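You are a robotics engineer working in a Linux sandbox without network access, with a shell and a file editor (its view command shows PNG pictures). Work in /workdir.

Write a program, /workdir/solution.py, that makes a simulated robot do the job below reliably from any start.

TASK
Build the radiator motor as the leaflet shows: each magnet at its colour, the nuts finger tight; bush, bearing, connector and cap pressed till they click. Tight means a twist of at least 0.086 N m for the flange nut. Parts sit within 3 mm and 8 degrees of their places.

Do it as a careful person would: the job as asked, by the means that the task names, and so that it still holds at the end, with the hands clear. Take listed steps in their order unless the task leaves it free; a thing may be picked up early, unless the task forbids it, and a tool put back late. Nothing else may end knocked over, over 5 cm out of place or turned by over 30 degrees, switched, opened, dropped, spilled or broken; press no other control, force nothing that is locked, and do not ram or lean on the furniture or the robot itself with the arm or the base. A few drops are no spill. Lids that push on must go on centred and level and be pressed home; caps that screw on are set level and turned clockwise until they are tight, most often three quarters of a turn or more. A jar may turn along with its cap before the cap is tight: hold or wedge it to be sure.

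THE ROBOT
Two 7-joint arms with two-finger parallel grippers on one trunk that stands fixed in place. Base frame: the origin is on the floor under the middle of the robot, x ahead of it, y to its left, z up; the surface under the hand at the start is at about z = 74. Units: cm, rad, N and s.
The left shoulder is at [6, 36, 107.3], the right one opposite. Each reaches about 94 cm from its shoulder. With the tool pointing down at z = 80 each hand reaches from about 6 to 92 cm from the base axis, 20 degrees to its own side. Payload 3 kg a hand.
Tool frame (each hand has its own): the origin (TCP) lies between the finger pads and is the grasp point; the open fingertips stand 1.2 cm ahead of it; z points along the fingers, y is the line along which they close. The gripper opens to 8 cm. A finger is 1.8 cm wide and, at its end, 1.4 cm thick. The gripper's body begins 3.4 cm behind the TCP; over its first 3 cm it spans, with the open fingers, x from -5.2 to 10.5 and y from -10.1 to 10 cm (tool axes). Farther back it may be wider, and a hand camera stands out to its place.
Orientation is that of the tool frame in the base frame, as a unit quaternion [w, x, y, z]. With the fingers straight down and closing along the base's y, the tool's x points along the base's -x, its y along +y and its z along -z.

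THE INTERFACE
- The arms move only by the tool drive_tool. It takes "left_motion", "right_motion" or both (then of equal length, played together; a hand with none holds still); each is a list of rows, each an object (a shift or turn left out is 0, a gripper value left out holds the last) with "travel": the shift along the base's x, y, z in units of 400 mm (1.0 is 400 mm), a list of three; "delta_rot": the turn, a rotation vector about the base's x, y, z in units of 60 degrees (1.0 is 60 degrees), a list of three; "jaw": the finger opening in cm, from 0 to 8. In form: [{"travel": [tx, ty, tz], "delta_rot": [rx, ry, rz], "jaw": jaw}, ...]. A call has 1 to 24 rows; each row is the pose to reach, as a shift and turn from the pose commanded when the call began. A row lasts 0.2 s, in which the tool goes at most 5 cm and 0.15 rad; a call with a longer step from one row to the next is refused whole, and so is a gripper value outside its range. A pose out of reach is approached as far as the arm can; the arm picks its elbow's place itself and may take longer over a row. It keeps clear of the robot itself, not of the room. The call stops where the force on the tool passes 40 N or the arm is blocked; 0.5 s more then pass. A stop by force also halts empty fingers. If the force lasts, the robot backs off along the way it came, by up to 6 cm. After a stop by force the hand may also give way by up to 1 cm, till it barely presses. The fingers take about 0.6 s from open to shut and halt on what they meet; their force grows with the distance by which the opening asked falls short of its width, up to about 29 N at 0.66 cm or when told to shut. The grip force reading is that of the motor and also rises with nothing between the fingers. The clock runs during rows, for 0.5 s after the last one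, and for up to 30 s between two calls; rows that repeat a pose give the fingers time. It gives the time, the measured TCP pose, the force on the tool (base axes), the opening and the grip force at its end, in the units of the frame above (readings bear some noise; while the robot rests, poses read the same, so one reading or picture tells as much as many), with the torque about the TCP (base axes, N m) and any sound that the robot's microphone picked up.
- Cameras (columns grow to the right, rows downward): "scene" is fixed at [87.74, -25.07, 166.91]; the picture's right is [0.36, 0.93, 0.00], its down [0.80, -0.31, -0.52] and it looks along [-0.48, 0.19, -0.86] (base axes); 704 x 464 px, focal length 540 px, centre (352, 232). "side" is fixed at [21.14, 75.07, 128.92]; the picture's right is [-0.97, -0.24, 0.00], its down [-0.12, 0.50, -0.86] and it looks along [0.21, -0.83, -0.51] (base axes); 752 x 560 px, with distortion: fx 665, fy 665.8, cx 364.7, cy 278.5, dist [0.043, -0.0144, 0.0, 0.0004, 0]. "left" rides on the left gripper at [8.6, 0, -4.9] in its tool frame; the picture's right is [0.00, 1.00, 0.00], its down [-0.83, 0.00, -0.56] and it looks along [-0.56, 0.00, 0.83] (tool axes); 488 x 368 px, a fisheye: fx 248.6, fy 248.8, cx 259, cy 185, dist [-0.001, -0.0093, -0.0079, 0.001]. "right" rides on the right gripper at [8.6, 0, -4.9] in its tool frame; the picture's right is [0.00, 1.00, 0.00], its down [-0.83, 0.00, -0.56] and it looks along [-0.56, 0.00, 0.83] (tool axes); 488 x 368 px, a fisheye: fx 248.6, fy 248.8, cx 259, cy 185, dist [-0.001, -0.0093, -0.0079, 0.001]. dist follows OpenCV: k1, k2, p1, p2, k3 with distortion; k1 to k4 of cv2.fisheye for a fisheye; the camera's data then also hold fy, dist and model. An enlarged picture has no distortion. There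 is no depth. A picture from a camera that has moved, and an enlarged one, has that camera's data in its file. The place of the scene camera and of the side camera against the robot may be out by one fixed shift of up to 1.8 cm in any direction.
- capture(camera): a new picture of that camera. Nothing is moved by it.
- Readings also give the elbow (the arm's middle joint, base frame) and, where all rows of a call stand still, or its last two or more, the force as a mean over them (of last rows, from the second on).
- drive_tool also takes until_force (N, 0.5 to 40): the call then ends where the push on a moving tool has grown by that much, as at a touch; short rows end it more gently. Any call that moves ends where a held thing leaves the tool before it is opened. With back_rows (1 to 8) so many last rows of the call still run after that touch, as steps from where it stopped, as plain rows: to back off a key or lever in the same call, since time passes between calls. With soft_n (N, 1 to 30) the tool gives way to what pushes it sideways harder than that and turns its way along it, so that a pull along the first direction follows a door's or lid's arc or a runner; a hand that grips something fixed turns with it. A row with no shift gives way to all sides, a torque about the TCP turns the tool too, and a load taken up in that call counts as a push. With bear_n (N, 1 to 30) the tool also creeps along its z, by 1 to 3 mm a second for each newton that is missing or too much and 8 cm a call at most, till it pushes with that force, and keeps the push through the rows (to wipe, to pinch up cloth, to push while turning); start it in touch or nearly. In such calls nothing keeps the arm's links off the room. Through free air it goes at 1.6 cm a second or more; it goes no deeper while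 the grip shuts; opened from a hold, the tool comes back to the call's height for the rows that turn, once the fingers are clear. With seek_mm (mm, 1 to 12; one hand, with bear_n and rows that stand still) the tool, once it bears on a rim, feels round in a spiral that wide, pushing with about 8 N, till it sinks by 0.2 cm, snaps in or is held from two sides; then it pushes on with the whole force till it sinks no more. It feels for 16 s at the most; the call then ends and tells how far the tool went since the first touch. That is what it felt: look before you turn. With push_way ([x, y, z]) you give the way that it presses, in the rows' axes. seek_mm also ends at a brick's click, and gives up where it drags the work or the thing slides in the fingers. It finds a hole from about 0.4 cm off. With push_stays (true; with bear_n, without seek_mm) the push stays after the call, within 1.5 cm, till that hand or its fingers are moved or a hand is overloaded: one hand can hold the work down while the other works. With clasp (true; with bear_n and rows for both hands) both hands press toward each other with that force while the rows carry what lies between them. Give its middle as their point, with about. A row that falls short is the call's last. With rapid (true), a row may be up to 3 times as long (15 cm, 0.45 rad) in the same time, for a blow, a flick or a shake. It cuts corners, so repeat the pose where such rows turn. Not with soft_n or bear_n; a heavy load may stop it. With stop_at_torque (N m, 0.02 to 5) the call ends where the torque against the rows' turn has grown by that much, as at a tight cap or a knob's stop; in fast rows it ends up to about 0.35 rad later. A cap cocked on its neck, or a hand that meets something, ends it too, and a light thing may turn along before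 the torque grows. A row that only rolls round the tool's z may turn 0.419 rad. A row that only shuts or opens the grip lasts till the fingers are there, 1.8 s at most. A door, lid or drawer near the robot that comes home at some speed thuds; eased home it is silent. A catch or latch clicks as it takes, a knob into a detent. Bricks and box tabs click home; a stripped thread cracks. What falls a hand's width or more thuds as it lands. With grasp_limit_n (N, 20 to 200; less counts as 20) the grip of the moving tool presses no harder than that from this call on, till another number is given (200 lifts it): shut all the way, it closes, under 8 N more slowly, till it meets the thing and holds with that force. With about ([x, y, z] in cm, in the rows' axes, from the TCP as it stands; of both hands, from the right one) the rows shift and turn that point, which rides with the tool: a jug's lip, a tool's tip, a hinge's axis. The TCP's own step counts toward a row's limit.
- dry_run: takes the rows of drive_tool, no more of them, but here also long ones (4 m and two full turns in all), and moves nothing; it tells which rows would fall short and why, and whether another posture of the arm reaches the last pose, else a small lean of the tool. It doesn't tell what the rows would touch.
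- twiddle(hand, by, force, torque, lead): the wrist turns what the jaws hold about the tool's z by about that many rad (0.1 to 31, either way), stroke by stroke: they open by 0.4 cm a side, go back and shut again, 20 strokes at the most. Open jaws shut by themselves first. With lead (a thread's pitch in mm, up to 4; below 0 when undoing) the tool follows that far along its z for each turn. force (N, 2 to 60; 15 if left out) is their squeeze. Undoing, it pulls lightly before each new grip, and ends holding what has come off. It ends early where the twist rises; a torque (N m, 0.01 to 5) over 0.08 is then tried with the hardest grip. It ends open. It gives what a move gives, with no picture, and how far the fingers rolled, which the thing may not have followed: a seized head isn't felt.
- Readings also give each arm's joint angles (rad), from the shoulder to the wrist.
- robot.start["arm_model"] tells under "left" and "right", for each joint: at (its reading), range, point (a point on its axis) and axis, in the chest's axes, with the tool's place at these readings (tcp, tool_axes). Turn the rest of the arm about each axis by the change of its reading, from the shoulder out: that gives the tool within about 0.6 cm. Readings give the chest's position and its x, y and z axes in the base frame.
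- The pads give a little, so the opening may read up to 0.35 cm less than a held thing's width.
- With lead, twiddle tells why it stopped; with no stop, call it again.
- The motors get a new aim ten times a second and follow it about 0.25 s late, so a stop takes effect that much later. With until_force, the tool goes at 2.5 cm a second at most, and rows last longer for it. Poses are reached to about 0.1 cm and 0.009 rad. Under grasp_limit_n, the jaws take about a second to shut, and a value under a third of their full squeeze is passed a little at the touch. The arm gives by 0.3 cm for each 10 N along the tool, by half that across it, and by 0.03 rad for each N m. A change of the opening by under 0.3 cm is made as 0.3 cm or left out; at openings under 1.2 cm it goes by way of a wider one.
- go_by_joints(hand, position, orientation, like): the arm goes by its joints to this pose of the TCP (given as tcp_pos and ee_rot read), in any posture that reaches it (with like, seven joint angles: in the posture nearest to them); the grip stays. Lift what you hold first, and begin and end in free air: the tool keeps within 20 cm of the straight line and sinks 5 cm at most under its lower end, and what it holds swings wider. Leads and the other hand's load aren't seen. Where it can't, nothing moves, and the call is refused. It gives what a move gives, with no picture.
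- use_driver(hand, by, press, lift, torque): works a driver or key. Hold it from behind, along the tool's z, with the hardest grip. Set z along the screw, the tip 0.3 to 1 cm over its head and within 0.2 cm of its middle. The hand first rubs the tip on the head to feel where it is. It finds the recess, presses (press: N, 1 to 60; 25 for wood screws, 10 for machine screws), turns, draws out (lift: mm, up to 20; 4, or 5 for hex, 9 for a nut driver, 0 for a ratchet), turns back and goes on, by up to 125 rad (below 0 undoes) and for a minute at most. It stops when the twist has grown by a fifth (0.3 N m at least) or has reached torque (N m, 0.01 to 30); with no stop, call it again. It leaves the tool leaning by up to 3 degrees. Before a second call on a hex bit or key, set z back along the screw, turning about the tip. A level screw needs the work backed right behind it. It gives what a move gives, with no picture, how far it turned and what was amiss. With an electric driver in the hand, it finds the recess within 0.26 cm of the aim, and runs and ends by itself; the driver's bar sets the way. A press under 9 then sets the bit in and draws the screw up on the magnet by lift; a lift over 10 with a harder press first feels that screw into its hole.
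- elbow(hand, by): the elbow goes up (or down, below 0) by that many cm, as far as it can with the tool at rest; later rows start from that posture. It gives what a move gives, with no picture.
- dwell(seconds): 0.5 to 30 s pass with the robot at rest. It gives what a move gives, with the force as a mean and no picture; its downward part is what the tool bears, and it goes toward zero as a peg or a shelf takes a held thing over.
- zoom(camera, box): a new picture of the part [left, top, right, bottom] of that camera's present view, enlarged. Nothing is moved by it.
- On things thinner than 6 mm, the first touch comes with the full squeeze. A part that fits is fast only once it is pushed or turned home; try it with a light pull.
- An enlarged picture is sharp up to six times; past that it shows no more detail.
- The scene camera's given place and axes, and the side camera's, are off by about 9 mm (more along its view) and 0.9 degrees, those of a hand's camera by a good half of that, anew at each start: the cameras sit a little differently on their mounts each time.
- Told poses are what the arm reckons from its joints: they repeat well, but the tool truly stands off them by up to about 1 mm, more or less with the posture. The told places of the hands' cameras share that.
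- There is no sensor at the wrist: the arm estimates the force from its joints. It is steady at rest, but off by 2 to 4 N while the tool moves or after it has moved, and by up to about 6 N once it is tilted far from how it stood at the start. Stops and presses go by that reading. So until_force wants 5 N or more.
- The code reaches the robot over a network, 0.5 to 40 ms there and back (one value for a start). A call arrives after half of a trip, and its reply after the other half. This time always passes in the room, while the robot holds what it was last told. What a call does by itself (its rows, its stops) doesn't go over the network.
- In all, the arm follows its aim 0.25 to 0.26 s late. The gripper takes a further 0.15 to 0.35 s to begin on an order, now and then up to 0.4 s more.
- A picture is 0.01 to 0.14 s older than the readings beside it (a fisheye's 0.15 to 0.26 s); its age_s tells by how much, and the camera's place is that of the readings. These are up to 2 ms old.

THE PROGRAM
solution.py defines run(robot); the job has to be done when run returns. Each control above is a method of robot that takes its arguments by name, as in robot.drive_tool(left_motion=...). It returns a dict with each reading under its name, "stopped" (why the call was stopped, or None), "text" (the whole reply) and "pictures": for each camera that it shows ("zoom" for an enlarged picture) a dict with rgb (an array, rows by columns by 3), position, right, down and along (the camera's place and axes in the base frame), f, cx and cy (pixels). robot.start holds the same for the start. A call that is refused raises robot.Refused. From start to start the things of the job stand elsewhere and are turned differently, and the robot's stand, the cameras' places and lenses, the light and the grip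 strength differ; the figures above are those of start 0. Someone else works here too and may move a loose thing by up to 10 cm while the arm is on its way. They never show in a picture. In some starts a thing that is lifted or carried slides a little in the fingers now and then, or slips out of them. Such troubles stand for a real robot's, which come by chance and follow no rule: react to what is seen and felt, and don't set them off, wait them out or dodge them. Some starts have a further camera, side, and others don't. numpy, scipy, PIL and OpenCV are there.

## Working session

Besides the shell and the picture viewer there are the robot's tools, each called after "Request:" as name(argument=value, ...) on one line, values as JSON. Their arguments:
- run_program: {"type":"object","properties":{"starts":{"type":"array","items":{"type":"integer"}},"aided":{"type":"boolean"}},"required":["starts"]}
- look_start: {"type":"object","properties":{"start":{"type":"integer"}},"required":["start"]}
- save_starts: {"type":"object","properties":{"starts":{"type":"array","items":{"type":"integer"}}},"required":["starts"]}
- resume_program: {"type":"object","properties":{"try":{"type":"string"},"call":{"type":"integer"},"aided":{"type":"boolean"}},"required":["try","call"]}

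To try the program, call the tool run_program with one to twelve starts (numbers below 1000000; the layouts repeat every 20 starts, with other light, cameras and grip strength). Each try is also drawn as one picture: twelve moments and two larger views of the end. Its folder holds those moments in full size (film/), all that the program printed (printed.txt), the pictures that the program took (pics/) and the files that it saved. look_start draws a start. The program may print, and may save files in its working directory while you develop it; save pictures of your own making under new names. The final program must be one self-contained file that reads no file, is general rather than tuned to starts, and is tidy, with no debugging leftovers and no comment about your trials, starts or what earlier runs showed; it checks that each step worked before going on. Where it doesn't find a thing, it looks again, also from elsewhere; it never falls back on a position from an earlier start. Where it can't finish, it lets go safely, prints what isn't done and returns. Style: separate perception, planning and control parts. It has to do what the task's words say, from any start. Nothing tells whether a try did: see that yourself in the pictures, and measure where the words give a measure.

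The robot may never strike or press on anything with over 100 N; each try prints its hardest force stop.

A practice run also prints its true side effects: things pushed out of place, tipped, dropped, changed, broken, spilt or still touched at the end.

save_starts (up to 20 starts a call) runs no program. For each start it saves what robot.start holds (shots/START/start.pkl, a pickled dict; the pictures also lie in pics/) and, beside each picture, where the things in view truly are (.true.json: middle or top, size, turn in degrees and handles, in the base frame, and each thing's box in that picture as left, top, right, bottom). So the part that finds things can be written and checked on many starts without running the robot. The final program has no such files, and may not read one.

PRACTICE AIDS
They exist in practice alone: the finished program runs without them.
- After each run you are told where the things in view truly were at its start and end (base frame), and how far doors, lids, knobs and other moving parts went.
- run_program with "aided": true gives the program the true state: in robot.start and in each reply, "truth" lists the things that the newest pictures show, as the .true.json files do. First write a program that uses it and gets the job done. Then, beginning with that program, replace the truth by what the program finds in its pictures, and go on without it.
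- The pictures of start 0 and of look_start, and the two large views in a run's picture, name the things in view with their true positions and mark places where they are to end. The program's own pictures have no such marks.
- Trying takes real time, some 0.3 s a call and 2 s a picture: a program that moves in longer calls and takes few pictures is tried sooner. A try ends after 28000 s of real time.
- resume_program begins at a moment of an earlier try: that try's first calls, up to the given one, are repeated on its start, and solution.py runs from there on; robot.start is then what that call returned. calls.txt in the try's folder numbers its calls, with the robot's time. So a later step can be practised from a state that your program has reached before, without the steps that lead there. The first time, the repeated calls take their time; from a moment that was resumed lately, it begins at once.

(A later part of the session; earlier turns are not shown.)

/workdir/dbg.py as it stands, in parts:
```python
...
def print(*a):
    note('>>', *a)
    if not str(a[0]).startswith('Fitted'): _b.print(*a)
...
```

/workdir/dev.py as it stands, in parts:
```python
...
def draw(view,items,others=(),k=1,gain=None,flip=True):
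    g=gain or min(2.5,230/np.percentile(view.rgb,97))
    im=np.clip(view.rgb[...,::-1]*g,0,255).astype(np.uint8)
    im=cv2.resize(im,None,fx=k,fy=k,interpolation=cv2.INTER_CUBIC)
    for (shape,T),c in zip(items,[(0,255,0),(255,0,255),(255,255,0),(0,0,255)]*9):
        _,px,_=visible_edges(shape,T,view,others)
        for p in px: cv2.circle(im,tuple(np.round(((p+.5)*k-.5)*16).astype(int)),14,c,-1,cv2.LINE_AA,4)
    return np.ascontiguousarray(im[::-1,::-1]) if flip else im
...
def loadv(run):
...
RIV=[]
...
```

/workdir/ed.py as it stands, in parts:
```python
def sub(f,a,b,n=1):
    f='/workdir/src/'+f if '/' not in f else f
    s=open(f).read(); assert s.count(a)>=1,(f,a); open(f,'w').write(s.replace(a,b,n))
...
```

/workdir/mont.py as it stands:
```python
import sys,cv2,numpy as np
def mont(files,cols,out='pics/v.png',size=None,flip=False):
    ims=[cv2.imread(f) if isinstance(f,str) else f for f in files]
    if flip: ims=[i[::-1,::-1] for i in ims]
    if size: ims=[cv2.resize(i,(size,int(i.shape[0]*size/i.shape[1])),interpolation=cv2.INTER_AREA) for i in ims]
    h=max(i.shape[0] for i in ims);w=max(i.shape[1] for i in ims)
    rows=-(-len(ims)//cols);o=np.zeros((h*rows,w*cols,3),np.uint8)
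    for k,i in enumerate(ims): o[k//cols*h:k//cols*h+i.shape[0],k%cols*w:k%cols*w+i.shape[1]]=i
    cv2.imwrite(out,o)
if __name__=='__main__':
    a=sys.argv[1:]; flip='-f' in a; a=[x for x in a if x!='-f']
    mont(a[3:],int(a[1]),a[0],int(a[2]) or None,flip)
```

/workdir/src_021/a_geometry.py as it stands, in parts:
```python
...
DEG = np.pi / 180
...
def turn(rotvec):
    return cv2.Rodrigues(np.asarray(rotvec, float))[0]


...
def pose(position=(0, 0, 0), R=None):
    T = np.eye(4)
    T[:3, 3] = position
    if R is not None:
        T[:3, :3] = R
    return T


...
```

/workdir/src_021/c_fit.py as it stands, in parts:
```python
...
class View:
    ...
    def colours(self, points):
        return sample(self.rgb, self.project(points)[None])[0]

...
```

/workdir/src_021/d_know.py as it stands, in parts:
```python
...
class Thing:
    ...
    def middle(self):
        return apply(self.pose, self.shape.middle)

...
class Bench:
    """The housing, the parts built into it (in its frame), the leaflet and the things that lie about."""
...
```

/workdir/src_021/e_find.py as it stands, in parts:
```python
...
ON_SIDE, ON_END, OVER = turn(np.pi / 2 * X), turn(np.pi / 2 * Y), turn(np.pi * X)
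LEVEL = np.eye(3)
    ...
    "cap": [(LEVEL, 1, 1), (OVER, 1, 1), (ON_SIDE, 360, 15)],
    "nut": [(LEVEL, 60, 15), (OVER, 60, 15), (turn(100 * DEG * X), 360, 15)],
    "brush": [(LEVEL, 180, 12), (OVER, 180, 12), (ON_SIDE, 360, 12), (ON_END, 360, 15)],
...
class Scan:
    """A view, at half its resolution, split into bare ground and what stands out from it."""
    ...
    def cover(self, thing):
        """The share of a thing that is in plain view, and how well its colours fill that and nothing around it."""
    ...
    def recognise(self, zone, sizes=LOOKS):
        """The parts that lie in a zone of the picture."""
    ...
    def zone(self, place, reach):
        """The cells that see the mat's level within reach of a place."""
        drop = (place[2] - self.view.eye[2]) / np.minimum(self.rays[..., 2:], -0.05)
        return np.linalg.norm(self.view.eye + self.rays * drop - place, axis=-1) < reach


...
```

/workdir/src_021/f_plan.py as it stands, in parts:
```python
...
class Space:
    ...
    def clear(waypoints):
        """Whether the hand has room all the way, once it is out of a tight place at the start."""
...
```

```bash
cd /workdir && cat src/c_fit.py; grep -n -A8 '"nut"' src/b_shapes.py | head -30; cat src/b_shapes.py | sed -n 1,139p
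```

```text
# =============================================================================
# Perception: pictures and the fitting of shapes to their edges
# =============================================================================

CAMERA_LEAN = np.arctan2(0.5626, 0.8267)
MOUNT = pose((8.6, 0, -4.9), turn(-CAMERA_LEAN * Y) @ turn(np.pi / 2 * Z))


def told_camera(picture):
    axes = np.stack([picture["right"], picture["down"], picture["along"]], 1)
    return pose(picture["position"], Rotation.from_matrix(axes).as_matrix())


class View:
    """An enlarged picture of a hand camera, with the pose of the tool that carried it."""

    def __init__(self, picture, mount, opening, bias=(0, 0, 0)):
        self.rgb = np.asarray(picture["rgb"], np.float32)
        self.f, self.centre = picture["f"], vec(picture["cx"], picture["cy"]) - 0.5
        self.size = vec(*self.rgb.shape[1::-1])
        self.tool = shifted(told_camera(picture) @ inverse(MOUNT), bias)
        self.opening = opening
        self.set_mount(mount)
        self._slopes, self._maps = None, {}

    def set_mount(self, mount):
        self.camera = self.tool @ mount
        self.eye = self.camera[:3, 3]

    def pixels(self, local):
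        return local[..., :2] / np.maximum(local[..., 2:], 1e-3) * self.f + self.centre

    def project(self, points):
        return self.pixels(apply(inverse(self.camera), points))

    def ray(self, pixels):
        xy = (np.asarray(pixels, float) - self.centre) / self.f
        return unit(np.concatenate([xy, np.ones_like(xy[..., :1])], -1) @ self.camera[:3, :3].T)

    def on_level(self, pixels, z):
        rays = self.ray(pixels)
        return self.eye + rays * (z - self.eye[2]) / rays[..., 2:]

    def scale(self, point):
        """Pixels per cm at a point."""
        return self.f / max(apply(inverse(self.camera), point)[2], 1.0)

    def within(self, pixels, border=2):
        return ((pixels >= border) & (pixels <= self.size - 1 - border)).all(-1)

    def colours(self, points):
        return sample(self.rgb, self.project(points)[None])[0]

    @property
    def slopes(self):
        """Colour gradients along columns and rows, relative to the local brightness."""
        if self._slopes is None:
            smooth = cv2.GaussianBlur(self.rgb, (0, 0), 1.0)
            level = cv2.GaussianBlur(smooth.mean(2), (0, 0), 5)[..., None] + 30
            self._slopes = [cv2.Sobel(smooth, -1, dx, 1 - dx) / (8 * level) for dx in (1, 0)]
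        return self._slopes

    def edge_maps(self, shrink):
        """How much of an edge there is in each of eight directions, in a picture so many times smaller."""
        if shrink not in self._maps:
            size, maps = tuple(int(round(s / shrink)) for s in self.size), []
            for a in np.arange(8, dtype=np.float32) * np.float32(np.pi / 8):
                strength = saturated(edge_strength(*self.slopes, np.cos(a), np.sin(a))[1])
                strength = cv2.dilate(strength, np.ones((2 * int(shrink / 2) + 1,) * 2, np.uint8))
                small = cv2.GaussianBlur(cv2.resize(strength, size, interpolation=cv2.INTER_AREA), (0, 0), 0.7)
                maps.append(small - 0.7 * cv2.blur(small, (13, 13)))
            self._maps[shrink] = np.stack(maps)
        return self._maps[shrink]


def sample(image, pixels):
    pixels = pixels.astype(np.float32)
    return cv2.remap(image, pixels[..., 0], pixels[..., 1], cv2.INTER_LINEAR)


def edge_strength(gx, gy, nx, ny):
    across = np.linalg.norm(gx * nx + gy * ny, axis=-1)
    along = np.linalg.norm(gy * nx - gx * ny, axis=-1)
    return across, np.maximum(across - 1.5 * along, 0)


def saturated(strength):
    return strength ** 2 / (strength ** 2 + 0.022 ** 2)


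def visible_edges(shape, T, view, others=()):
    """Edge points of the shape that the view shows: in shape axes, as pixels, and their pixel normals."""
    points, tangents = shape.edges(apply(inverse(T), view.eye))
    relative = inverse(view.camera) @ T
    local = apply(relative, points)
    pixels = view.pixels(local)
    step = view.pixels(local + 0.01 * tangents @ relative[:3, :3].T) - pixels
    length = np.linalg.norm(step, axis=1) * local[:, 2] / (0.01 * view.f)
    keep = np.flatnonzero(view.within(pixels, 3) & (local[:, 2] > 1) & (length > 0.3))
    for other, place in [(shape, T), (fingers(view.opening), view.tool), (PALM, view.tool), *others]:
        if len(keep):
            back = inverse(place)
            keep = keep[~other.hides(apply(back @ T, points[keep]), apply(back, view.eye))]
    return points[keep], pixels[keep], unit(step[keep][:, ::-1] * (1, -1))


def edge_candidates(view, pixels, normals, reach):
    """Offsets and strengths of the picture's edges on the normal through each pixel."""
    steps = np.arange(-reach - 1, reach + 2)
    where = pixels[:, None] + steps[None, :, None] * normals[:, None]
    gx, gy = (sample(g, where) for g in view.slopes)
    across, clean = edge_strength(gx, gy, normals[:, None, :1], normals[:, None, 1:])
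    before, at, after = across[:, :-2], across[:, 1:-1], across[:, 2:]
    strength = np.where((at > before) & (at >= after), saturated(clean[:, 1:-1]), 0)
    offsets = steps[1:-1] + np.clip(0.5 * (after - before) / (2 * at - before - after + 1e-9), -0.5, 0.5)
    best = np.argsort(-strength * np.exp(-0.5 * (offsets / reach) ** 2), axis=1)[:, :5]
    return np.take_along_axis(offsets, best, 1), np.take_along_axis(strength, best, 1)


def align(views, shape, place, x, spread, slack, others=(), mounted=None):
    """Moves parameters x until the shape at place(x, k) lies on the edges of view k, for all views.

    spread says how far each parameter is expected to be from zero and slack how far (cm) the
    edges may be off to begin with; mounted(x), if given, is the camera mount to fit as well.
    """
    x = np.array(x, float)
    prior = np.diag(1 / np.square(spread))

    def relative(k, x):
        return inverse(views[k].tool @ mounted(x) if mounted else views[k].camera) @ place(x, k)

    for stage in (slack, max(slack / 3, 0.03), 0.02):
        rates, offsets, strengths, scales = [], [], [], []
        for k, view in enumerate(views):
            if mounted:
                view.set_mount(mounted(x))
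            T = place(x, k)
            points, pixels, normals = visible_edges(shape, T, view, others)
            if not len(points):
                continue
            scale = view.scale(apply(T, shape.middle))
            found = edge_candidates(view, pixels, normals, int(max(4, 2 * stage * scale)))
            moved = [view.pixels(apply(relative(k, x + 1e-4 * e), points)) for e in np.eye(len(x))]
            rates.append(np.stack([((m - pixels) * normals).sum(1) for m in moved], 1) / 1e-4)
            offsets.append(found[0])
            strengths.append(found[1])
            scales.append(np.full(len(points), scale))
        if not rates:
            break
        rates, offsets, strengths, scales = map(np.concatenate, (rates, offsets, strengths, scales))
        step = np.zeros(len(x))
        for width in np.geomspace(stage, stage / 3, 8):
            sigma = np.maximum(width * scales, 0.9)
            gap = offsets - (rates @ step)[:, None]
            weight = strengths * np.exp(-0.5 * (gap / sigma[:, None]) ** 2)
            total = weight.sum(1)
            aim = (weight * offsets).sum(1) / (total + 1e-9)
            weighted = rates * (total / (total + 0.2) / (2 * sigma) ** 2)[:, None]
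            step = np.linalg.solve(weighted.T @ rates + prior, weighted.T @ aim - prior @ x)
        x += step
    return x


def edge_hits(view, shape, T, others=()):
    """How well the view confirms each of the shape's visible edge points, from 0 to 1."""
    points, pixels, normals = visible_edges(shape, T, view, others)
    if not len(points):
        return np.zeros(0)
    sigma = max(1.0, 0.022 * view.scale(apply(T, shape.middle)))
    offsets, strengths = edge_candidates(view, pixels, normals, int(3 * sigma) + 1)
    return (strengths * np.exp(-0.5 * (offsets / sigma) ** 2)).max(1)


def edge_match(hits):
    return float(hits.sum() / (len(hits) + 5))


Fit = collections.namedtuple("Fit", "pose match evidence")


def fit(views, shape, T, shift=(1, 1, 1), twist=(0.3, 0.3, 0.3), slack=0.15, others=(), axes=None, play=0.04):
    """Refines pose T; returns it with the least share of edges that match in a view, and their weight of evidence.

    shift and twist give the expected error along and about the axes. Each view may be off by play
    across its line of sight, as the arm's reckoning is, and by more along it.
    """
    axes = np.eye(3) if axes is None else axes
    centre = pose(shape.middle)
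    sights = [apply(T, shape.middle) - view.eye for view in views]
    frames = [turn_between(Z, sight) for sight in sights]
    spread = np.r_[shift, twist, np.ravel([(play, play, 0.015 * np.linalg.norm(s) / shape.radius) for s in sights])]
    free = np.flatnonzero(spread)

    def place(x, k=None):
        full = np.zeros(len(spread))
        full[free] = x
        error = 0 if k is None else frames[k] @ full[6 + 3 * k:9 + 3 * k]
        return nudged(T @ centre, np.r_[axes @ full[:3] + error, axes @ full[3:6]]) @ inverse(centre)

    x = align(views, shape, place, np.zeros(len(free)), spread[free], slack, others)
    hits = [edge_hits(view, shape, place(x, k), others) for k, view in enumerate(views)]
    return Fit(place(x), min(edge_match(h) for h in hits), sum((h - 0.3).sum() for h in hits))


def search(view, shape, guesses, reach, others=(), grain=0.05):
    """Slides each guessed pose level by up to reach; returns (score, pose) pairs, best first."""
    scale = view.scale(apply(guesses[0], shape.middle))
    shrink = max(1.0, round(2 * grain * scale) / 2)
    maps = view.edge_maps(shrink)
    factor = view.size / maps.shape[:0:-1]
    radius = int(reach * scale / shrink) + 1
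    maps = np.pad(maps, [(0, 0)] + [(radius + 1, radius + 1)] * 2)
    windows = np.lib.stride_tricks.sliding_window_view(maps, (2 * radius + 1,) * 2, (1, 2))
    found = []
    for T in guesses:
        _, pixels, normals = visible_edges(shape, T, view, others)
        if len(pixels) < 8:
            continue
        pick = slice(None, None, len(pixels) // 260 + 1)
        cells = np.round((pixels[pick] + 0.5) / factor - 0.5).astype(int) + 1
        bins = np.round(np.arctan2(normals[pick, 1], normals[pick, 0]) / (np.pi / 8)).astype(int) % 8
        scores = windows[bins, cells[:, 1], cells[:, 0]].mean(0)
        row, column = np.unravel_index(scores.argmax(), scores.shape)
        middle = apply(T, shape.middle)
        target = view.on_level(view.project(middle) + (vec(column, row) - radius) * factor, middle[2])
        found.append((float(scores.max()), shifted(T, target - middle)))
    return ranked(found)


def best_fit(views, shape, guesses, reach, others=(), grain=0.05, tries=3, **options):
    """The best of the fits that start from the most promising guesses."""
    starts = [T for _, T in search(views[0], shape, guesses, reach, others, grain)[:tries]] or guesses[:1]
    return max((fit(views, shape, T, others=others, **options) for T in starts), key=lambda found: found.match)
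83:    "nut": nut_shape(),
84-    "magnet": Shape([ring(4.2, 4.71, 0, 2.88, (-MAGNET_CENTRE, 0), (-0.62, 0.62))]),
85-    "brush": Shape([block((-1.01, 1.01), (-0.44, 0.44), (0, 1.04)), ring(0, 0.195, 1.04, 1.1)], spacing=0.05),
86-    "connector": connector_shape(),
87-    "bush": Shape(bevelled(0.51, 0.995, 1.0, 0.13, 0.07), spacing=0.06),
88-    "spacer": Shape(bevelled(0.52, 0.85, 0.6, 0.06, 0.04), spacing=0.05),
89-    "bearing": Shape(bevelled(0.51, 1.295, 0.8, 0.05, 0.06), [arc(0.72, 0.8), arc(1.06, 0.8)], 0.08),
90-    "cap": Shape(bevelled(0, 2.0, 1.0, 0, 0.11), [arc(1.62, 0)], 0.08),
91-    "stand": Shape([ring(0.65, 2.4, 0, 1.1)]),


# =============================================================================
# Shapes: the parts, with z up and the origin under their middle as they are built in
# =============================================================================

STUD_ANGLES = [a * DEG for a in (140, -50, -140, 50)]
STUD_RADIUS = 5.97
STUDS = [STUD_RADIUS * bearing(a) for a in STUD_ANGLES]
QUARTERS = [k * np.pi / 2 for k in range(4)]
FLOOR, LEDGE, RIM, STUD_TOP = 0.36, 1.13, 4.39, 7.14
MAGNET_CENTRE, BRUSH_CENTRE, SOCKET = 4.45, 2.55, -6.255
TIP = 1.23


def bevelled(inner, outer, height, inner_bevel, outer_bevel):
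    bevel = max(inner_bevel, outer_bevel)
    return [ring(inner, outer, 0, height - bevel),
            ring(inner and inner + inner_bevel, outer - outer_bevel, height - bevel, height)]


def outline(half_x, half_y, z, centre=0.0):
    corners = [(centre + i * half_x, j * half_y, z) for i, j in ((-1, -1), (1, -1), (1, 1), (-1, 1))]
    return [segment(corners[k - 1], corners[k]) for k in range(4)]


def housing_shape():
    solids = [ring(4.83, 5.09, 0.28, RIM), ring(1.11, 1.375, FLOOR, 0.8), ring(4.17, 4.84, FLOOR, LEDGE),
              plain(ring(0, 4.85, 0, FLOOR))]
    for a, stud in zip(STUD_ANGLES, STUDS):
        solids += [ring(0, 0.294, RIM, STUD_TOP - 0.04, stud[:2]),
                   ring(0, 0.79, RIM - 0.33, RIM - 0.01, stud[:2], (a - np.pi / 2, a + np.pi / 2)),
                   plain(block((5, STUD_RADIUS + 0.01), (-0.79, 0.79), (RIM - 0.33, RIM - 0.01), a))]
    for a in QUARTERS:
        solids.append(plain(block((4.2, 4.8), (-0.45, 0.45), (LEDGE, 3.9), a + np.pi / 4)))
    for side in (1, -1):
        solids += [ring(0, 0.88, 0.2, 0.27, (0, side * 6.2)), ring(0, 0.27, 0.27, 0.85, (0, side * 6.2)),
                   plain(block((5, 6.2), (-0.88, 0.88), (0, 0.27), side * np.pi / 2))]
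    marks = [segment(4.83 * bearing(a + d) + (RIM + 0.01) * Z, 5.09 * bearing(a + d) + (RIM + 0.01) * Z)
             for a in QUARTERS for d in (-0.246, 0.246)]
    return Shape(solids, marks, 0.14)


def plate_shape():
    solids = [ring(4.7, 5.04, 0, 1.59), ring(1.78, 4.71, 0, 0.29), block((-7.24, -5.27), (-1.29, 1.29), (0, 1.19))]
    for a, stud in zip(STUD_ANGLES, STUDS):
        solids += [ring(0.335, 0.735, 0, 1.59, stud[:2]), plain(block((4.9, 5.4), (-0.35, 0.35), (0, 1.59), a))]
    for a in QUARTERS:
        solids += [block((1.84, 3.82), (0.59, 0.72), (0.29, 0.8), a),
                   block((1.84, 3.82), (-0.72, -0.59), (0.29, 0.8), a),
                   block((3.7, 3.82), (-0.59, 0.59), (0.29, 0.8), a)]
    return Shape(solids, outline(0.835, 1.14, 1.19, SOCKET), 0.14)


def shield_shape():
    solids = [ring(0.875, 5.05, 0.17, 0.25), ring(0.875, 1.61, 0.25, 1.57), plain(ring(0.9, 5.0, 0, 0.2))]
    for a, stud in zip(STUD_ANGLES, STUDS):
        solids += [ring(0.335, 0.82, 0.17, 0.25, stud[:2]), plain(block((4.9, 5.5), (-0.55, 0.55), (0, 0.25), a))]
    return Shape(solids, spacing=0.14)


def armature_shape():
    return Shape([ring(0, 3.97, 1.45, 3.43), plain(ring(0, 2.0, 3.43, 3.95)), plain(ring(0, 0.5, 0, 1.45)),
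                  ring(0, 1.365, 4.0, 5.38), ring(0, 1.3, 5.38, 5.43),
                  ring(0, 0.497, 5.43, 6.91), ring(0, 0.42, 6.91, 7.0)], spacing=0.1)


def connector_shape():
    return Shape([block((-0.69, 0.69), (-0.985, 0.985), (0, 2.6))],
                 outline(0.69, 0.985, 2.0) + outline(0.495, 0.75, 2.6), 0.07)


def nut_shape():
    corners = [(0.7 * bearing(k * np.pi / 3))[:2] for k in range(6)]
    return Shape([prism(corners, 0.11, 0.89), ring(0, 0.78, 0, 0.11)], [arc(0.33, 0.89), arc(0.33, 0)], 0.05)


SHAPES = {
    "housing": housing_shape(),
    "plate": plate_shape(),
    "shield": shield_shape(),
    "armature": armature_shape(),
    "nut": nut_shape(),
    "magnet": Shape([ring(4.2, 4.71, 0, 2.88, (-MAGNET_CENTRE, 0), (-0.62, 0.62))]),
    "brush": Shape([block((-1.01, 1.01), (-0.44, 0.44), (0, 1.04)), ring(0, 0.195, 1.04, 1.1)], spacing=0.05),
    "connector": connector_shape(),
    "bush": Shape(bevelled(0.51, 0.995, 1.0, 0.13, 0.07), spacing=0.06),
    "spacer": Shape(bevelled(0.52, 0.85, 0.6, 0.06, 0.04), spacing=0.05),
    "bearing": Shape(bevelled(0.51, 1.295, 0.8, 0.05, 0.06), [arc(0.72, 0.8), arc(1.06, 0.8)], 0.08),
    "cap": Shape(bevelled(0, 2.0, 1.0, 0, 0.11), [arc(1.62, 0)], 0.08),
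    "stand": Shape([ring(0.65, 2.4, 0, 1.1)]),
}
REVERSIBLE = ("bush", "spacer", "bearing", "magnet")


def fingers(opening):
    """The two fingers in the tool frame."""
    return finger_shape(round(opening, 1))


@functools.lru_cache(None)
def finger_shape(opening):
    steps = (((0, 1.4), (-0.55, TIP)), ((0.3, 2.0), (-1.3, -0.55)), ((0.7, 2.65), (-3.4, -1.3)))
    return Shape([block((-0.9, 0.9), sorted(side * (opening / 2 + y) for y in ys), zs)
                  for side in (1, -1) for ys, zs in steps], spacing=0.3)


HAND = Shape([block((-1.95, 1.95), (-10.3, 10.3), (-6, -3.4)), block((-2.6, 2.6), (-10.5, 10.5), (-13, -6.01)),
              block((-5.4, -2.61), (-1.9, 1.9), (-8.1, -4.3)), block((2.61, 7.5), (-0.7, 0.7), (-10, -6.6)),
              block((7.7, 10.6), (-1.5, 1.5), (-8, -5.6)), block((9.2, 10.0), (-1.5, 1.5), (-5.59, -4.8)),
              ring(0, 5, -24, -13.01)], spacing=0.8)
PALM = Shape(HAND.solids[:1], spacing=0.8)
# The left (1) and right (-1) wrist, from their centres: x towards the tool's axis, z against the tool's z.
WRIST = {sign: Shape([block((-6, 13.5), (-6, 6), (-5.5, 8.5)),
                      block((-6, 5.5), sorted((sign * -6.01, sign * -13)), (-5.5, 8.5))], spacing=1.2)
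         for sign in (1, -1)}

# The work place, in the housing's frame; the leaflet and its stand, from the middle of its foot.
MAT_X, MAT_Y, MAT_HEIGHT = (-17.0, 12.0), (-35.5, 35.5), 0.9
LABEL_X, LABEL_HALF = (-16.1, -14.55), 6.5
TABLE_HEIGHT, TABLE_FRONT, TABLE_RIGHT = 74.0, -23.5, -60.0
MAT = Shape([block(MAT_X, MAT_Y, (-MAT_HEIGHT - 1, 0))], spacing=0.4)
TABLE = Shape([block((TABLE_FRONT, 50), (TABLE_RIGHT, 80), (-9, -MAT_HEIGHT))], spacing=3)
CLOTH = Shape([prism([(6, 52), (9.5, 46), (15, 43.5), (30, 45), (32, 72), (9, 72), (6, 60)], -1, 9)], spacing=1.5)
WALL = Shape([block((-90, 50), (-110, -62), (-1, 100))], spacing=20)
LEAFLET_WIDTH, LEAFLET_LENGTH, LEAFLET_SLOPE = 42.0, 29.7, 60 * DEG


def leaflet_shape():
    top = LEAFLET_LENGTH * bearing(LEAFLET_SLOPE)[[0, 2, 1]]
    solid = Solid([turn(-LEAFLET_SLOPE * Y) @ Z, X, Y, -Y, Z, -Z],
                  [0, 18, LEAFLET_WIDTH / 2, LEAFLET_WIDTH / 2, top[2], 0.5])
    side = LEAFLET_WIDTH / 2 * Y
    solid.curves = [segment(-side, side), segment(side, side + top), segment(-side, top - side),
                    segment(top - side, top + side)]
    return Shape([solid], spacing=0.5)


LEAFLET = leaflet_shape()
```

```bash
cd /workdir; cat t3.sh; cat t3.py 2>/dev/null; ls; ls runs/021_start87
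```

```text
export OMP_NUM_THREADS=1; (python3 t3.py 20 21 22 23 > /tmp/a 2>&1 & python3 t3.py 24 25 26 28 29 > /tmp/b 2>&1; wait); cat /tmp/a /tmp/b | grep -v ' OK ' | grep -v -E 'NEW (nut|stand|connector|cap) 0.[5-9]' | cut -c1-200; cat /tmp/a /tmp/b | grep -E ' (OK|NEW) ' | awk '{n[$4]++; s[$4]+=$5; if(!($4 in m)||$5<m[$4])m[$4]=$5; if($7>r[$4])r[$4]=$7; t+=$NF; c++} END{for(k in n)print k,n[k],s[k]/n[k],"min",m[k],"maxriv",r[k]; print t/c}'
from dev import *
def nm(n): return n.replace(' field','') if 'magnet' in n else n.split()[-1]
for s in map(int,sys.argv[1:]):
    V,H=loadc(s); b=Bench(H,find_leaflet([V[0],V[5]],H).pose)
    for i,v in enumerate(V):
        if v.tag!='run' or v.tool[2,3]<86.2: continue
        t0=time.time(); sc=Scan(v,b); RIV.clear(); th=sc.recognise(sc.zone(v.point,9)); dt=time.time()-t0
        tr=min(v.truth,key=lambda t:flat_distance(t['centre'],v.point)); hit=False
        for t in th:
            near=min(v.truth,key=lambda q:flat_distance(q['centre'],t.middle)); d=flat_distance(near['centre'],t.middle)
            ok=d<(2 if t.shape.radius>2.5 else 1.3) and nm(near['name'])==t.name
            riv=max([(r.score,r.name) for rr in RIV for r in rr if r.name!=t.name and flat_distance(r.middle,t.middle)<1.5],default=(0,''))
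            hit|=ok and near is tr
            print(s,i,'OK ' if ok else 'NEW' if d>2.5 else 'BAD',t.name.replace(' ','_'),round(t.score,2),'riv',round(riv[0],2),riv[1] or '-','tilt',round(t.tilt/DEG),near['tilt'] if ok else '',t.middle.round(1),'cover',np.round(Scan(v,b).cover(t),2),round(dt,1))
        if not hit: print(s,i,'MISS',tr['name'],tr['centre'],sorted({(r.name,float(round(r.score,2))) for rr in RIV for r in rr},key=lambda a:-a[1])[:3])
T007.pkl
base.py
cache
cal0.pkl
cal1.pkl
dbg.py
dev.py
e1.py
e2.py
e3.py
ed.py
m.txt
mk.sh
mont.py
mosaic.py
pics
rp.py
runs
shots
solution.py
src
src_017
src_018
src_019
src_020
src_021
start0
t1.py
t10.py
t11.py
t12.py
t12.sh
t13.py
t14.py
t15.py
t16.py
t17.py
t18.py
t19.py
t2.py
t3.py
t3.sh
t4.py
t5.py
t6.py
t7.py
t8.py
t9.py
truth.py
vv.py
x.py
calls.txt
film
film.png
notes.txt
pics
printed.txt
replies.txt
solution.py
views.pks
```

```bash
cd /workdir && cat > t20.py <<'E'
from dev import *
V=loadv('021_start87')
H=pose((47.05,7.9,74.98)); b=Bench(H,pose((66.41,6.22,74.53),turn(10.47*DEG*Z)))
ims=[]
for i in (16,25,109,154):
    v=V[i]; sc=Scan(v,b); RIV.clear()
    th=sc.recognise(sc.zone(v.point,1.5))
    print(i,v.point,[(t.name,round(t.score,2),round(t.tilt/DEG)) for t in th])
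    for r in RIV[-1] if not th else RIV[-2]:
        print('    ',r.name,round(r.score,2),round(r.tilt/DEG),r.middle.round(2),np.round(Scan(v,b).cover(r),2))
    sc=Scan(v,b)
    m=np.dstack([sc.colours['grey'],sc.open,sc.odd]).astype(np.uint8)*255
    ims+= [cv2.resize(m,(480,480))[::-1,::-1].copy(), draw(v,[(r.shape,r.pose) for rr in RIV for r in rr if r.name=='nut'][:1])]
mont(ims,4,size=400)
E
python3 t20.py
```

```text
16 [ 28.932 -20.47   74.978] []
     brush 0.36 91 [ 28.75 -20.38  75.09] [1.   0.69]
     nut 0.05 94 [ 29.68 -20.44  75.49] [1.   0.11]
     spacer 0.0 96 [ 29.91 -20.56  75.84] [1. 0.]
25 [ 28.924 -20.598  74.978] []
     brush 0.05 91 [ 29.65 -20.64  75.08] [1.   0.08]
     nut 0.3 94 [ 28.89 -20.6   74.78] [1.   0.54]
     spacer 0.0 95 [ 29.81 -21.12  74.87] [1. 0.]
109 [ 28.9   -20.476  74.978] []
     brush 0.21 178 [ 28.86 -20.5   74.65] [1.   0.51]
     nut 0.03 88 [ 29.65 -21.09  75.44] [1.   0.06]
     spacer 0.21 91 [ 28.96 -20.8   75.  ] [1.   0.59]
154 [ 28.918 -20.476  74.978] [('brush', np.float64(0.67), 89)]
     brush 0.67 89 [ 28.9  -20.49  75.05] [1. 1.]
     nut 0.56 94 [ 28.94 -20.53  74.8 ] [1.   0.87]
     spacer 0.0 87 [ 29.72 -20.32  74.93] [1.   0.01]
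```

View /workdir/pics/v.png

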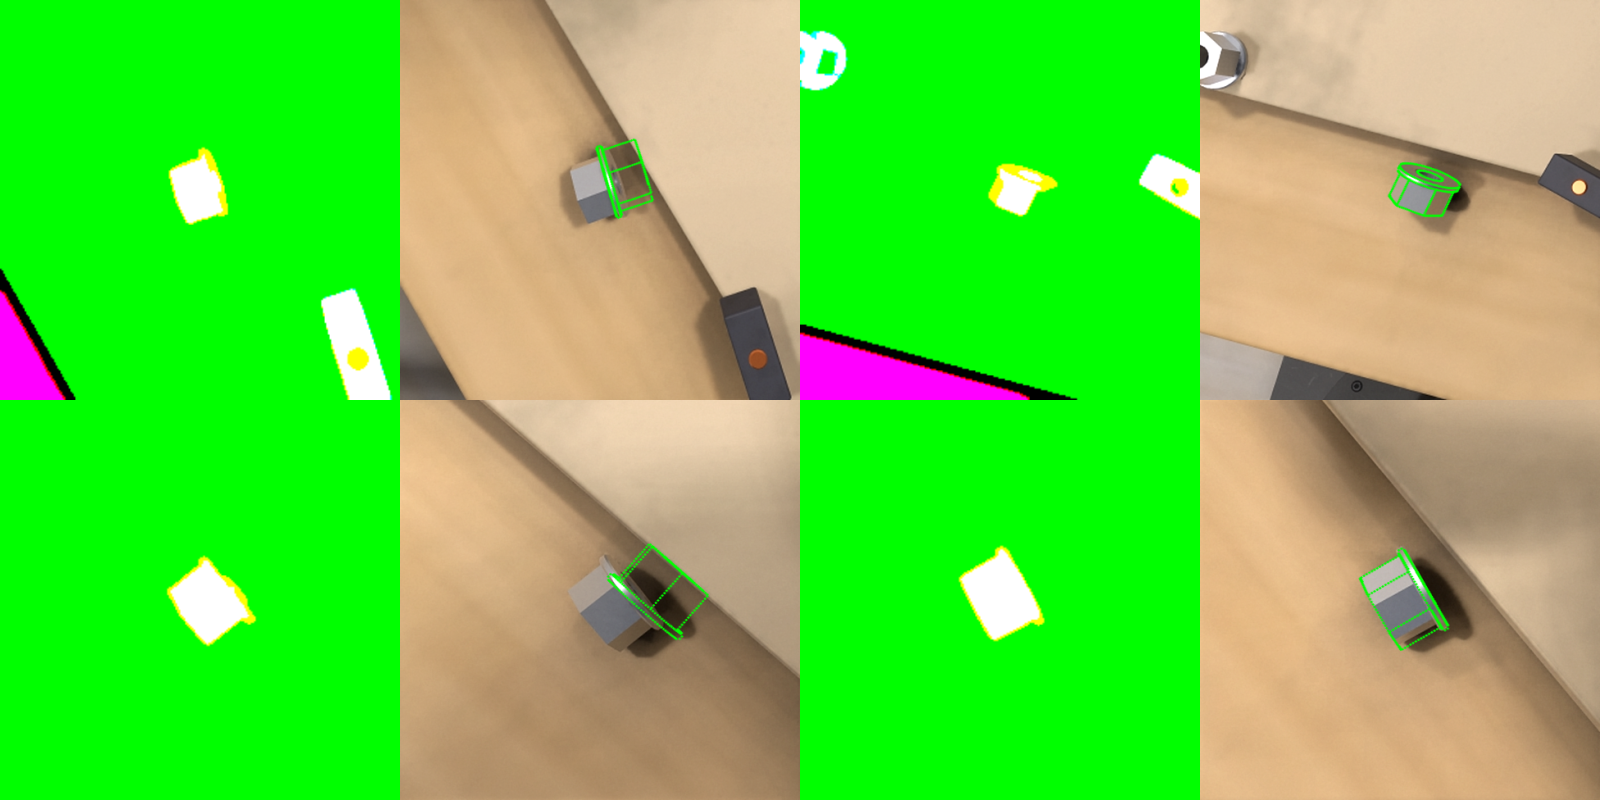

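```bash
cd /workdir && cat ed.py && python3 - <<'E'
from ed import *
sub('e_find.py','''    "nut": [(LEVEL, 60, 15), (OVER, 60, 15), (turn(100 * DEG * X), 360, 15)],''','''    "nut": [(LEVEL, 60, 15), (OVER, 60, 15)] + [(turn(97 * DEG * X) @ turn(a * DEG * Z), 360, 15) for a in (0, 15, 30, 45)],''')
E
time python3 t20.py
```

```text
def sub(f,a,b,n=1):
    f='/workdir/src/'+f if '/' not in f else f
    s=open(f).read(); assert s.count(a)>=1,(f,a); open(f,'w').write(s.replace(a,b,n))
def cut(f,a,b,new):
    f='/workdir/src/'+f if '/' not in f else f
    s=open(f).read(); i=s.index(a); j=s.index(b,i) if b else len(s); open(f,'w').write(s[:i]+new+s[j:])
16 [ 28.932 -20.47   74.978] [('nut', np.float64(0.53), 94)]
     brush 0.36 91 [ 28.75 -20.38  75.09] [1.   0.69]
     nut 0.53 94 [ 28.93 -20.51  74.83] [1.   0.82]
     spacer 0.0 96 [ 29.91 -20.56  75.84] [1. 0.]
25 [ 28.924 -20.598  74.978] []
     brush 0.05 91 [ 29.65 -20.64  75.08] [1.   0.08]
     nut 0.33 94 [ 28.89 -20.6   74.82] [1.   0.53]
     spacer 0.0 95 [ 29.81 -21.12  74.87] [1. 0.]
109 [ 28.9   -20.476  74.978] [('nut', np.float64(0.48), 94)]
     brush 0.21 178 [ 28.86 -20.5   74.65] [1.   0.51]
     nut 0.48 94 [ 28.93 -20.54  74.82] [1.   0.73]
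     spacer 0.21 91 [ 28.96 -20.8   75.  ] [1.   0.59]
154 [ 28.918 -20.476  74.978] [('nut', np.float64(0.72), 94)]
     brush 0.67 89 [ 28.9  -20.49  75.05] [1. 1.]
     nut 0.72 94 [ 28.94 -20.5   74.81] [1.   0.92]
     spacer 0.0 87 [ 29.72 -20.32  74.93] [1.   0.01]
real	0m20.410s
user	0m21.779s
sys	0m0.767s
```

```bash
cd /workdir && grep -n "no way\|stand up\|swung\|>>" runs/021_start76/notes.txt | cut -c1-260 | head -40; cat t12.py; cat t12.sh
```

```text
15:[67 v29] swung right [8.6, -38.69, 139.7] [-0.11 -0.15 -0.3   2.4  -0.14  1.38 -0.13] [-0.05  0.    0.05 -0.    0.01  0.   -0.01] [0.07 0.  ]
30:[93 v42] stand up 2.29 2.0 [-0.  8. -0.] [ 35.19 -15.08  76.54] [60.  8.  0.]
49:[154 v49] >> Fitted: bush.
52:[162 v51] stand up -7.91 2.88 [-17.47  39.98   2.34] [35.2   3.96 78.3 ] [-90.  -0.   0.]
59:[181 v54] no way left [36.9  -0.85 89.03] [32.5   1.57 79.74] [ -0.25 -28.     0.  ] [ 1.03  0.34 -0.12  2.08 -0.08  1.21 -0.19]
60:[183 v54] stand up -0.09 5.47 [ -0.25 -24.     0.  ] [34.52  0.66 77.64] [-150.   56.    0.]
61:[185 v54] swung left [10.2, 26.69, 138.31] [ 1.91  0.1  -1.03  2.68 -0.78  0.23  1.54] [ 0.03  0.01 -0.03  0.    0.02 -0.01 -0.01] [0.1 0. ]
65:[193 v55] no way left [34.33  1.62 76.61] [34.52  0.66 79.14] [-150.   56.    0.] [ 1.82  0.65 -0.88  2.6  -0.7  -0.17  1.81]
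66:[193 v55] >> The red magnet has to be taken again: there is no free way for the left hand.
67:[193 v55] no way left [34.33  1.62 76.61] [34.54  0.64 79.14] [-150.   56.    0.] [ 1.82  0.65 -0.88  2.6  -0.7  -0.17  1.81]
68:[193 v55] no way left [34.33  1.62 76.61] [34.41  1.03 79.14] [-180.   56.    0.] [ 1.82  0.65 -0.88  2.6  -0.7  -0.17  1.81]
69:[193 v55] no way left [34.33  1.62 76.61] [34.51  1.43 79.14] [-210.   56.    0.] [ 1.82  0.65 -0.88  2.6  -0.7  -0.17  1.81]
70:[193 v55] no way left [34.33  1.62 76.61] [36.41  3.04 79.14] [-180.   56.    0.] [ 1.82  0.65 -0.88  2.6  -0.7  -0.17  1.81]
71:[193 v55] no way left [34.33  1.62 76.61] [37.55  7.78 79.14] [60. 56.  0.] [ 1.82  0.65 -0.88  2.6  -0.7  -0.17  1.81]
72:[193 v55] no way left [34.33  1.62 76.61] [41.86  7.51 79.14] [30. 56.  0.] [ 1.82  0.65 -0.88  2.6  -0.7  -0.17  1.81]
73:[193 v55] no way left [34.33  1.62 76.61] [43.86  7.52 79.14] [30. 56.  0.] [ 1.82  0.65 -0.88  2.6  -0.7  -0.17  1.81]
74:[193 v55] no way left [34.33  1.62 76.61] [45.55  7.81 79.14] [60. 56.  0.] [ 1.82  0.65 -0.88  2.6  -0.7  -0.17  1.81]
75:[193 v55] no way left [34.33  1.62 76.61] [47.55  7.82 79.14] [60. 56.  0.] [ 1.82  0.65 -0.88  2.6  -0.7  -0.17  1.81]
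76:[193 v55] no way left [34.33  1.62 76.61] [44.79 12.4  79.14] [-120.   56.    0.] [ 1.82  0.65 -0.88  2.6  -0.7  -0.17  1.81]
77:[193 v55] no way left [34.33  1.62 76.61] [45.83 13.53 79.14] [30. 56.  0.] [ 1.82  0.65 -0.88  2.6  -0.7  -0.17  1.81]
78:[193 v55] no way left [34.33  1.62 76.61] [45.53 13.81 79.14] [60. 56.  0.] [ 1.82  0.65 -0.88  2.6  -0.7  -0.17  1.81]
79:[193 v55] no way left [34.33  1.62 76.61] [44.37 13.07 79.14] [-180.   56.    0.] [ 1.82  0.65 -0.88  2.6  -0.7  -0.17  1.81]
80:[193 v55] no way left [34.33  1.62 76.61] [46.37 13.08 79.14] [-180.   56.    0.] [ 1.82  0.65 -0.88  2.6  -0.7  -0.17  1.81]
81:[193 v55] no way left [34.33  1.62 76.61] [47.53 13.82 79.14] [60. 56.  0.] [ 1.82  0.65 -0.88  2.6  -0.7  -0.17  1.81]
82:[193 v55] no way left [34.33  1.62 76.61] [47.83 13.54 79.14] [30. 56.  0.] [ 1.82  0.65 -0.88  2.6  -0.7  -0.17  1.81]
84:[196 v55] no way left [32.85  1.62 79.77] [36.87 -2.25 87.37] [-66.85  28.     0.  ] [ 1.95  0.52 -0.96  2.68 -0.53 -0.09  1.64]
85:[196 v55] no way left [32.85  1.62 79.77] [34.74 -2.56 87.37] [-96.85  28.     0.  ] [ 1.95  0.52 -0.96  2.68 -0.53 -0.09  1.64]
86:[196 v55] no way left [32.85  1.62 79.77] [38.56 -0.92 87.37] [-36.85  28.     0.  ] [ 1.95  0.52 -0.96  2.68 -0.53 -0.09  1.64]
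87:[196 v55] no way left [32.85  1.62 79.77] [35.88  0.07 87.97] [-66.85  16.     0.  ] [ 1.95  0.52 -0.96  2.68 -0.53 -0.09  1.64]
88:[196 v55] no way left [32.85  1.62 79.77] [37.94 -4.74 86.01] [-66.85  42.     0.  ] [ 1.95  0.52 -0.96  2.68 -0.53 -0.09  1.64]
89:[196 v55] no way left [32.85  1.62 79.77] [36.78 -2.04 91.36] [-66.85  28.     0.  ] [ 1.95  0.52 -0.96  2.68 -0.53 -0.09  1.64]
90:[196 v55] no way left [32.85  1.62 79.77] [32.74 -1.75 87.37] [-126.85   28.      0.  ] [ 1.95  0.52 -0.96  2.68 -0.53 -0.09  1.64]
91:[196 v55] no way left [32.85  1.62 79.77] [39.36  1.08 87.37] [-6.85 28.    0.  ] [ 1.95  0.52 -0.96  2.68 -0.53 -0.09  1.64]
92:[196 v55] no way left [32.85  1.62 79.77] [35.04 -0.05 87.97] [-96.85  16.     0.  ] [ 1.95  0.52 -0.96  2.68 -0.53 -0.09  1.64]
93:[196 v55] no way left [32.85  1.62 79.77] [36.54  0.59 87.97] [-36.85  16.     0.  ] [ 1.95  0.52 -0.96  2.68 -0.53 -0.09  1.64]
94:[196 v55] no way left [32.85  1.62 79.77] [34.42 -5.25 86.01] [-96.85  42.     0.  ] [ 1.95  0.52 -0.96  2.68 -0.53 -0.09  1.64]
95:[196 v55] no way left [32.85  1.62 79.77] [34.86  2.46 88.05] [-66.85   4.     0.  ] [ 1.95  0.52 -0.96  2.68 -0.53 -0.09  1.64]
96:[196 v55] no way left [32.85  1.62 79.77] [ 40.  38. 104.] [-0. -0.  0.] [ 1.95  0.52 -0.96  2.68 -0.53 -0.09  1.64]
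97:[196 v55] >> The red magnet has to be taken again: there is no free way for the left hand.
98:[196 v55] no way left [32.85  1.62 79.77] [38.36 32.25 87.26] [-21.64  28.     0.  ] [ 1.95  0.52 -0.96  2.68 -0.53 -0.09  1.64]
# chain the planned ways through a whole build, with a stand-in for the robot that only tracks joints
from dev import *
start=pickle.load(open('shots/10/start.pkl','rb'))
class FakeArm:
    def __init__(s,side):
        s.side,s.sign=side,1 if side=='left' else -1
        s.linkage=Linkage(start['arm_model'][side],pose(start['chest position']),s.sign)
        s.angles=np.array(start[side+'_joint angles']); s.opening=8; s.swings=0
    @property
    def tool(s): return s.linkage.frames(s.angles)[0]
    def reaches(s,*t): return True
    error=Arm.error
    def go(s,poses,jaw=None):
        s.angles=functools.reduce(lambda q,T: (lambda r: q if r is None else r)(s.linkage.solve(q,T)),poses,s.angles); s.most=max(getattr(s,'most',0),abs(s.angles[2])); s.opening=s.opening if jaw is None else jaw
    def move(s,*t): s.go(path((s.tool,)+t,s.sign))
    def swing(s,t,p): s.angles=p; s.swings+=1
def note_drift(*a): pass
for s in map(int,sys.argv[1:]):
    V,H=loadc(s); b=Bench(H,find_leaflet([V[0],V[5]],H).pose)
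    b.loose=[Thing(*a) for a in pickle.load(open(f'cache/loose{s}.pkl','rb'))]
    crew=Crew.__new__(Crew); crew.arms=[FakeArm('left'),FakeArm('right')]; crew.bench=crew.busy=None
    t0=time.time(); print('==',s,show(H)[:2])
    for a in crew.arms: crew.park(a)
    crew.bench=b; scout=Scout(crew); hd=Handler(crew,scout); B=Builder.__new__(Builder); B.crew=crew
    for a in crew.arms:
        crew.travel(a,Trip(viewpoint(vec(50,0,74.9),41,0,26*DEG,CAMERA_LEAN-26*DEG)))
        for yaw,lean,d in ((0,34,26),(-45,5,22),(45,-5,22),(135,5,22)): crew.travel(a,Trip(viewpoint(apply(H,3*Z),d,-a.sign*yaw*DEG,lean*DEG),8))
    for x,y in Scout.PATCHES:
        p=apply(H,(x,y,0))
        try: scout.go_over(crew.arms_for(p)[0],p,33)
        except Trouble as e: print('patch',x,y,e)
    scout.inspect=lambda arm,thing,yaw: (scout.go_over(arm,thing.middle,20,yaw,thing),thing)[1]
    scout.confirm=lambda arm,thing: True
    for name,seats in leaflet_steps(QUARTERS[1::2]):
        while seats and any(t.name==name for t in b.loose):
            try:
                for k in range(5):
                    arm,t=hd.single_out([t for t in b.loose if t.name==name],seats)
                    arm,g,sd=hd.plan(arm,t,seats)
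                    if g is None: raise Trouble('no grip')
                    hd.approach(arm,t,g); arm.move(t.pose@g.tool); arm.opening=g.width
                    hold=Hold(arm,t,g); b.loose.remove(t)
                    if sd is None: break
                    crew.travel(arm,trip_down(sd,1.5,t,hold.inside)); arm.move(sd)
                    T=hold.pose; axis=np.abs(T[2,:3]).argmax(); R=turn_between(T[:3,axis]*np.sign(T[2,axis]),Z)@T[:3,:3]
                    b.loose.append(Thing(name,pose(vec(*T[:2,3],H[2,3]+depth_below(R,t.shape.points)),R)).righted()); arm.move(arm.tool@pose(-3.5*Z))
                seat,i=B.offer(hold,seats); b.built.append(Thing(name,seat)); del seats[i]
            except Trouble as e:
                print('  TROUBLE',name,t.middle.round(1),e); b.loose=[x for x in b.loose if x is not t]; seats.pop()
    print('swings',[a.swings for a in crew.arms],[round(float(a.most),2) for a in crew.arms],round(time.time()-t0))
(python3 t12.py 20 21 22 23 24 > /tmp/a.txt 2>&1 & python3 t12.py 25 26 27 28 29 > /tmp/b.txt 2>&1; wait); cat /tmp/a.txt /tmp/b.txt | grep -v "^stand up" | cut -c1-200 | awk '/^no way/{c++; if(c>2) next} !/^no way/{if(c>2) print "  ..." c; c=0} {print}'
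```

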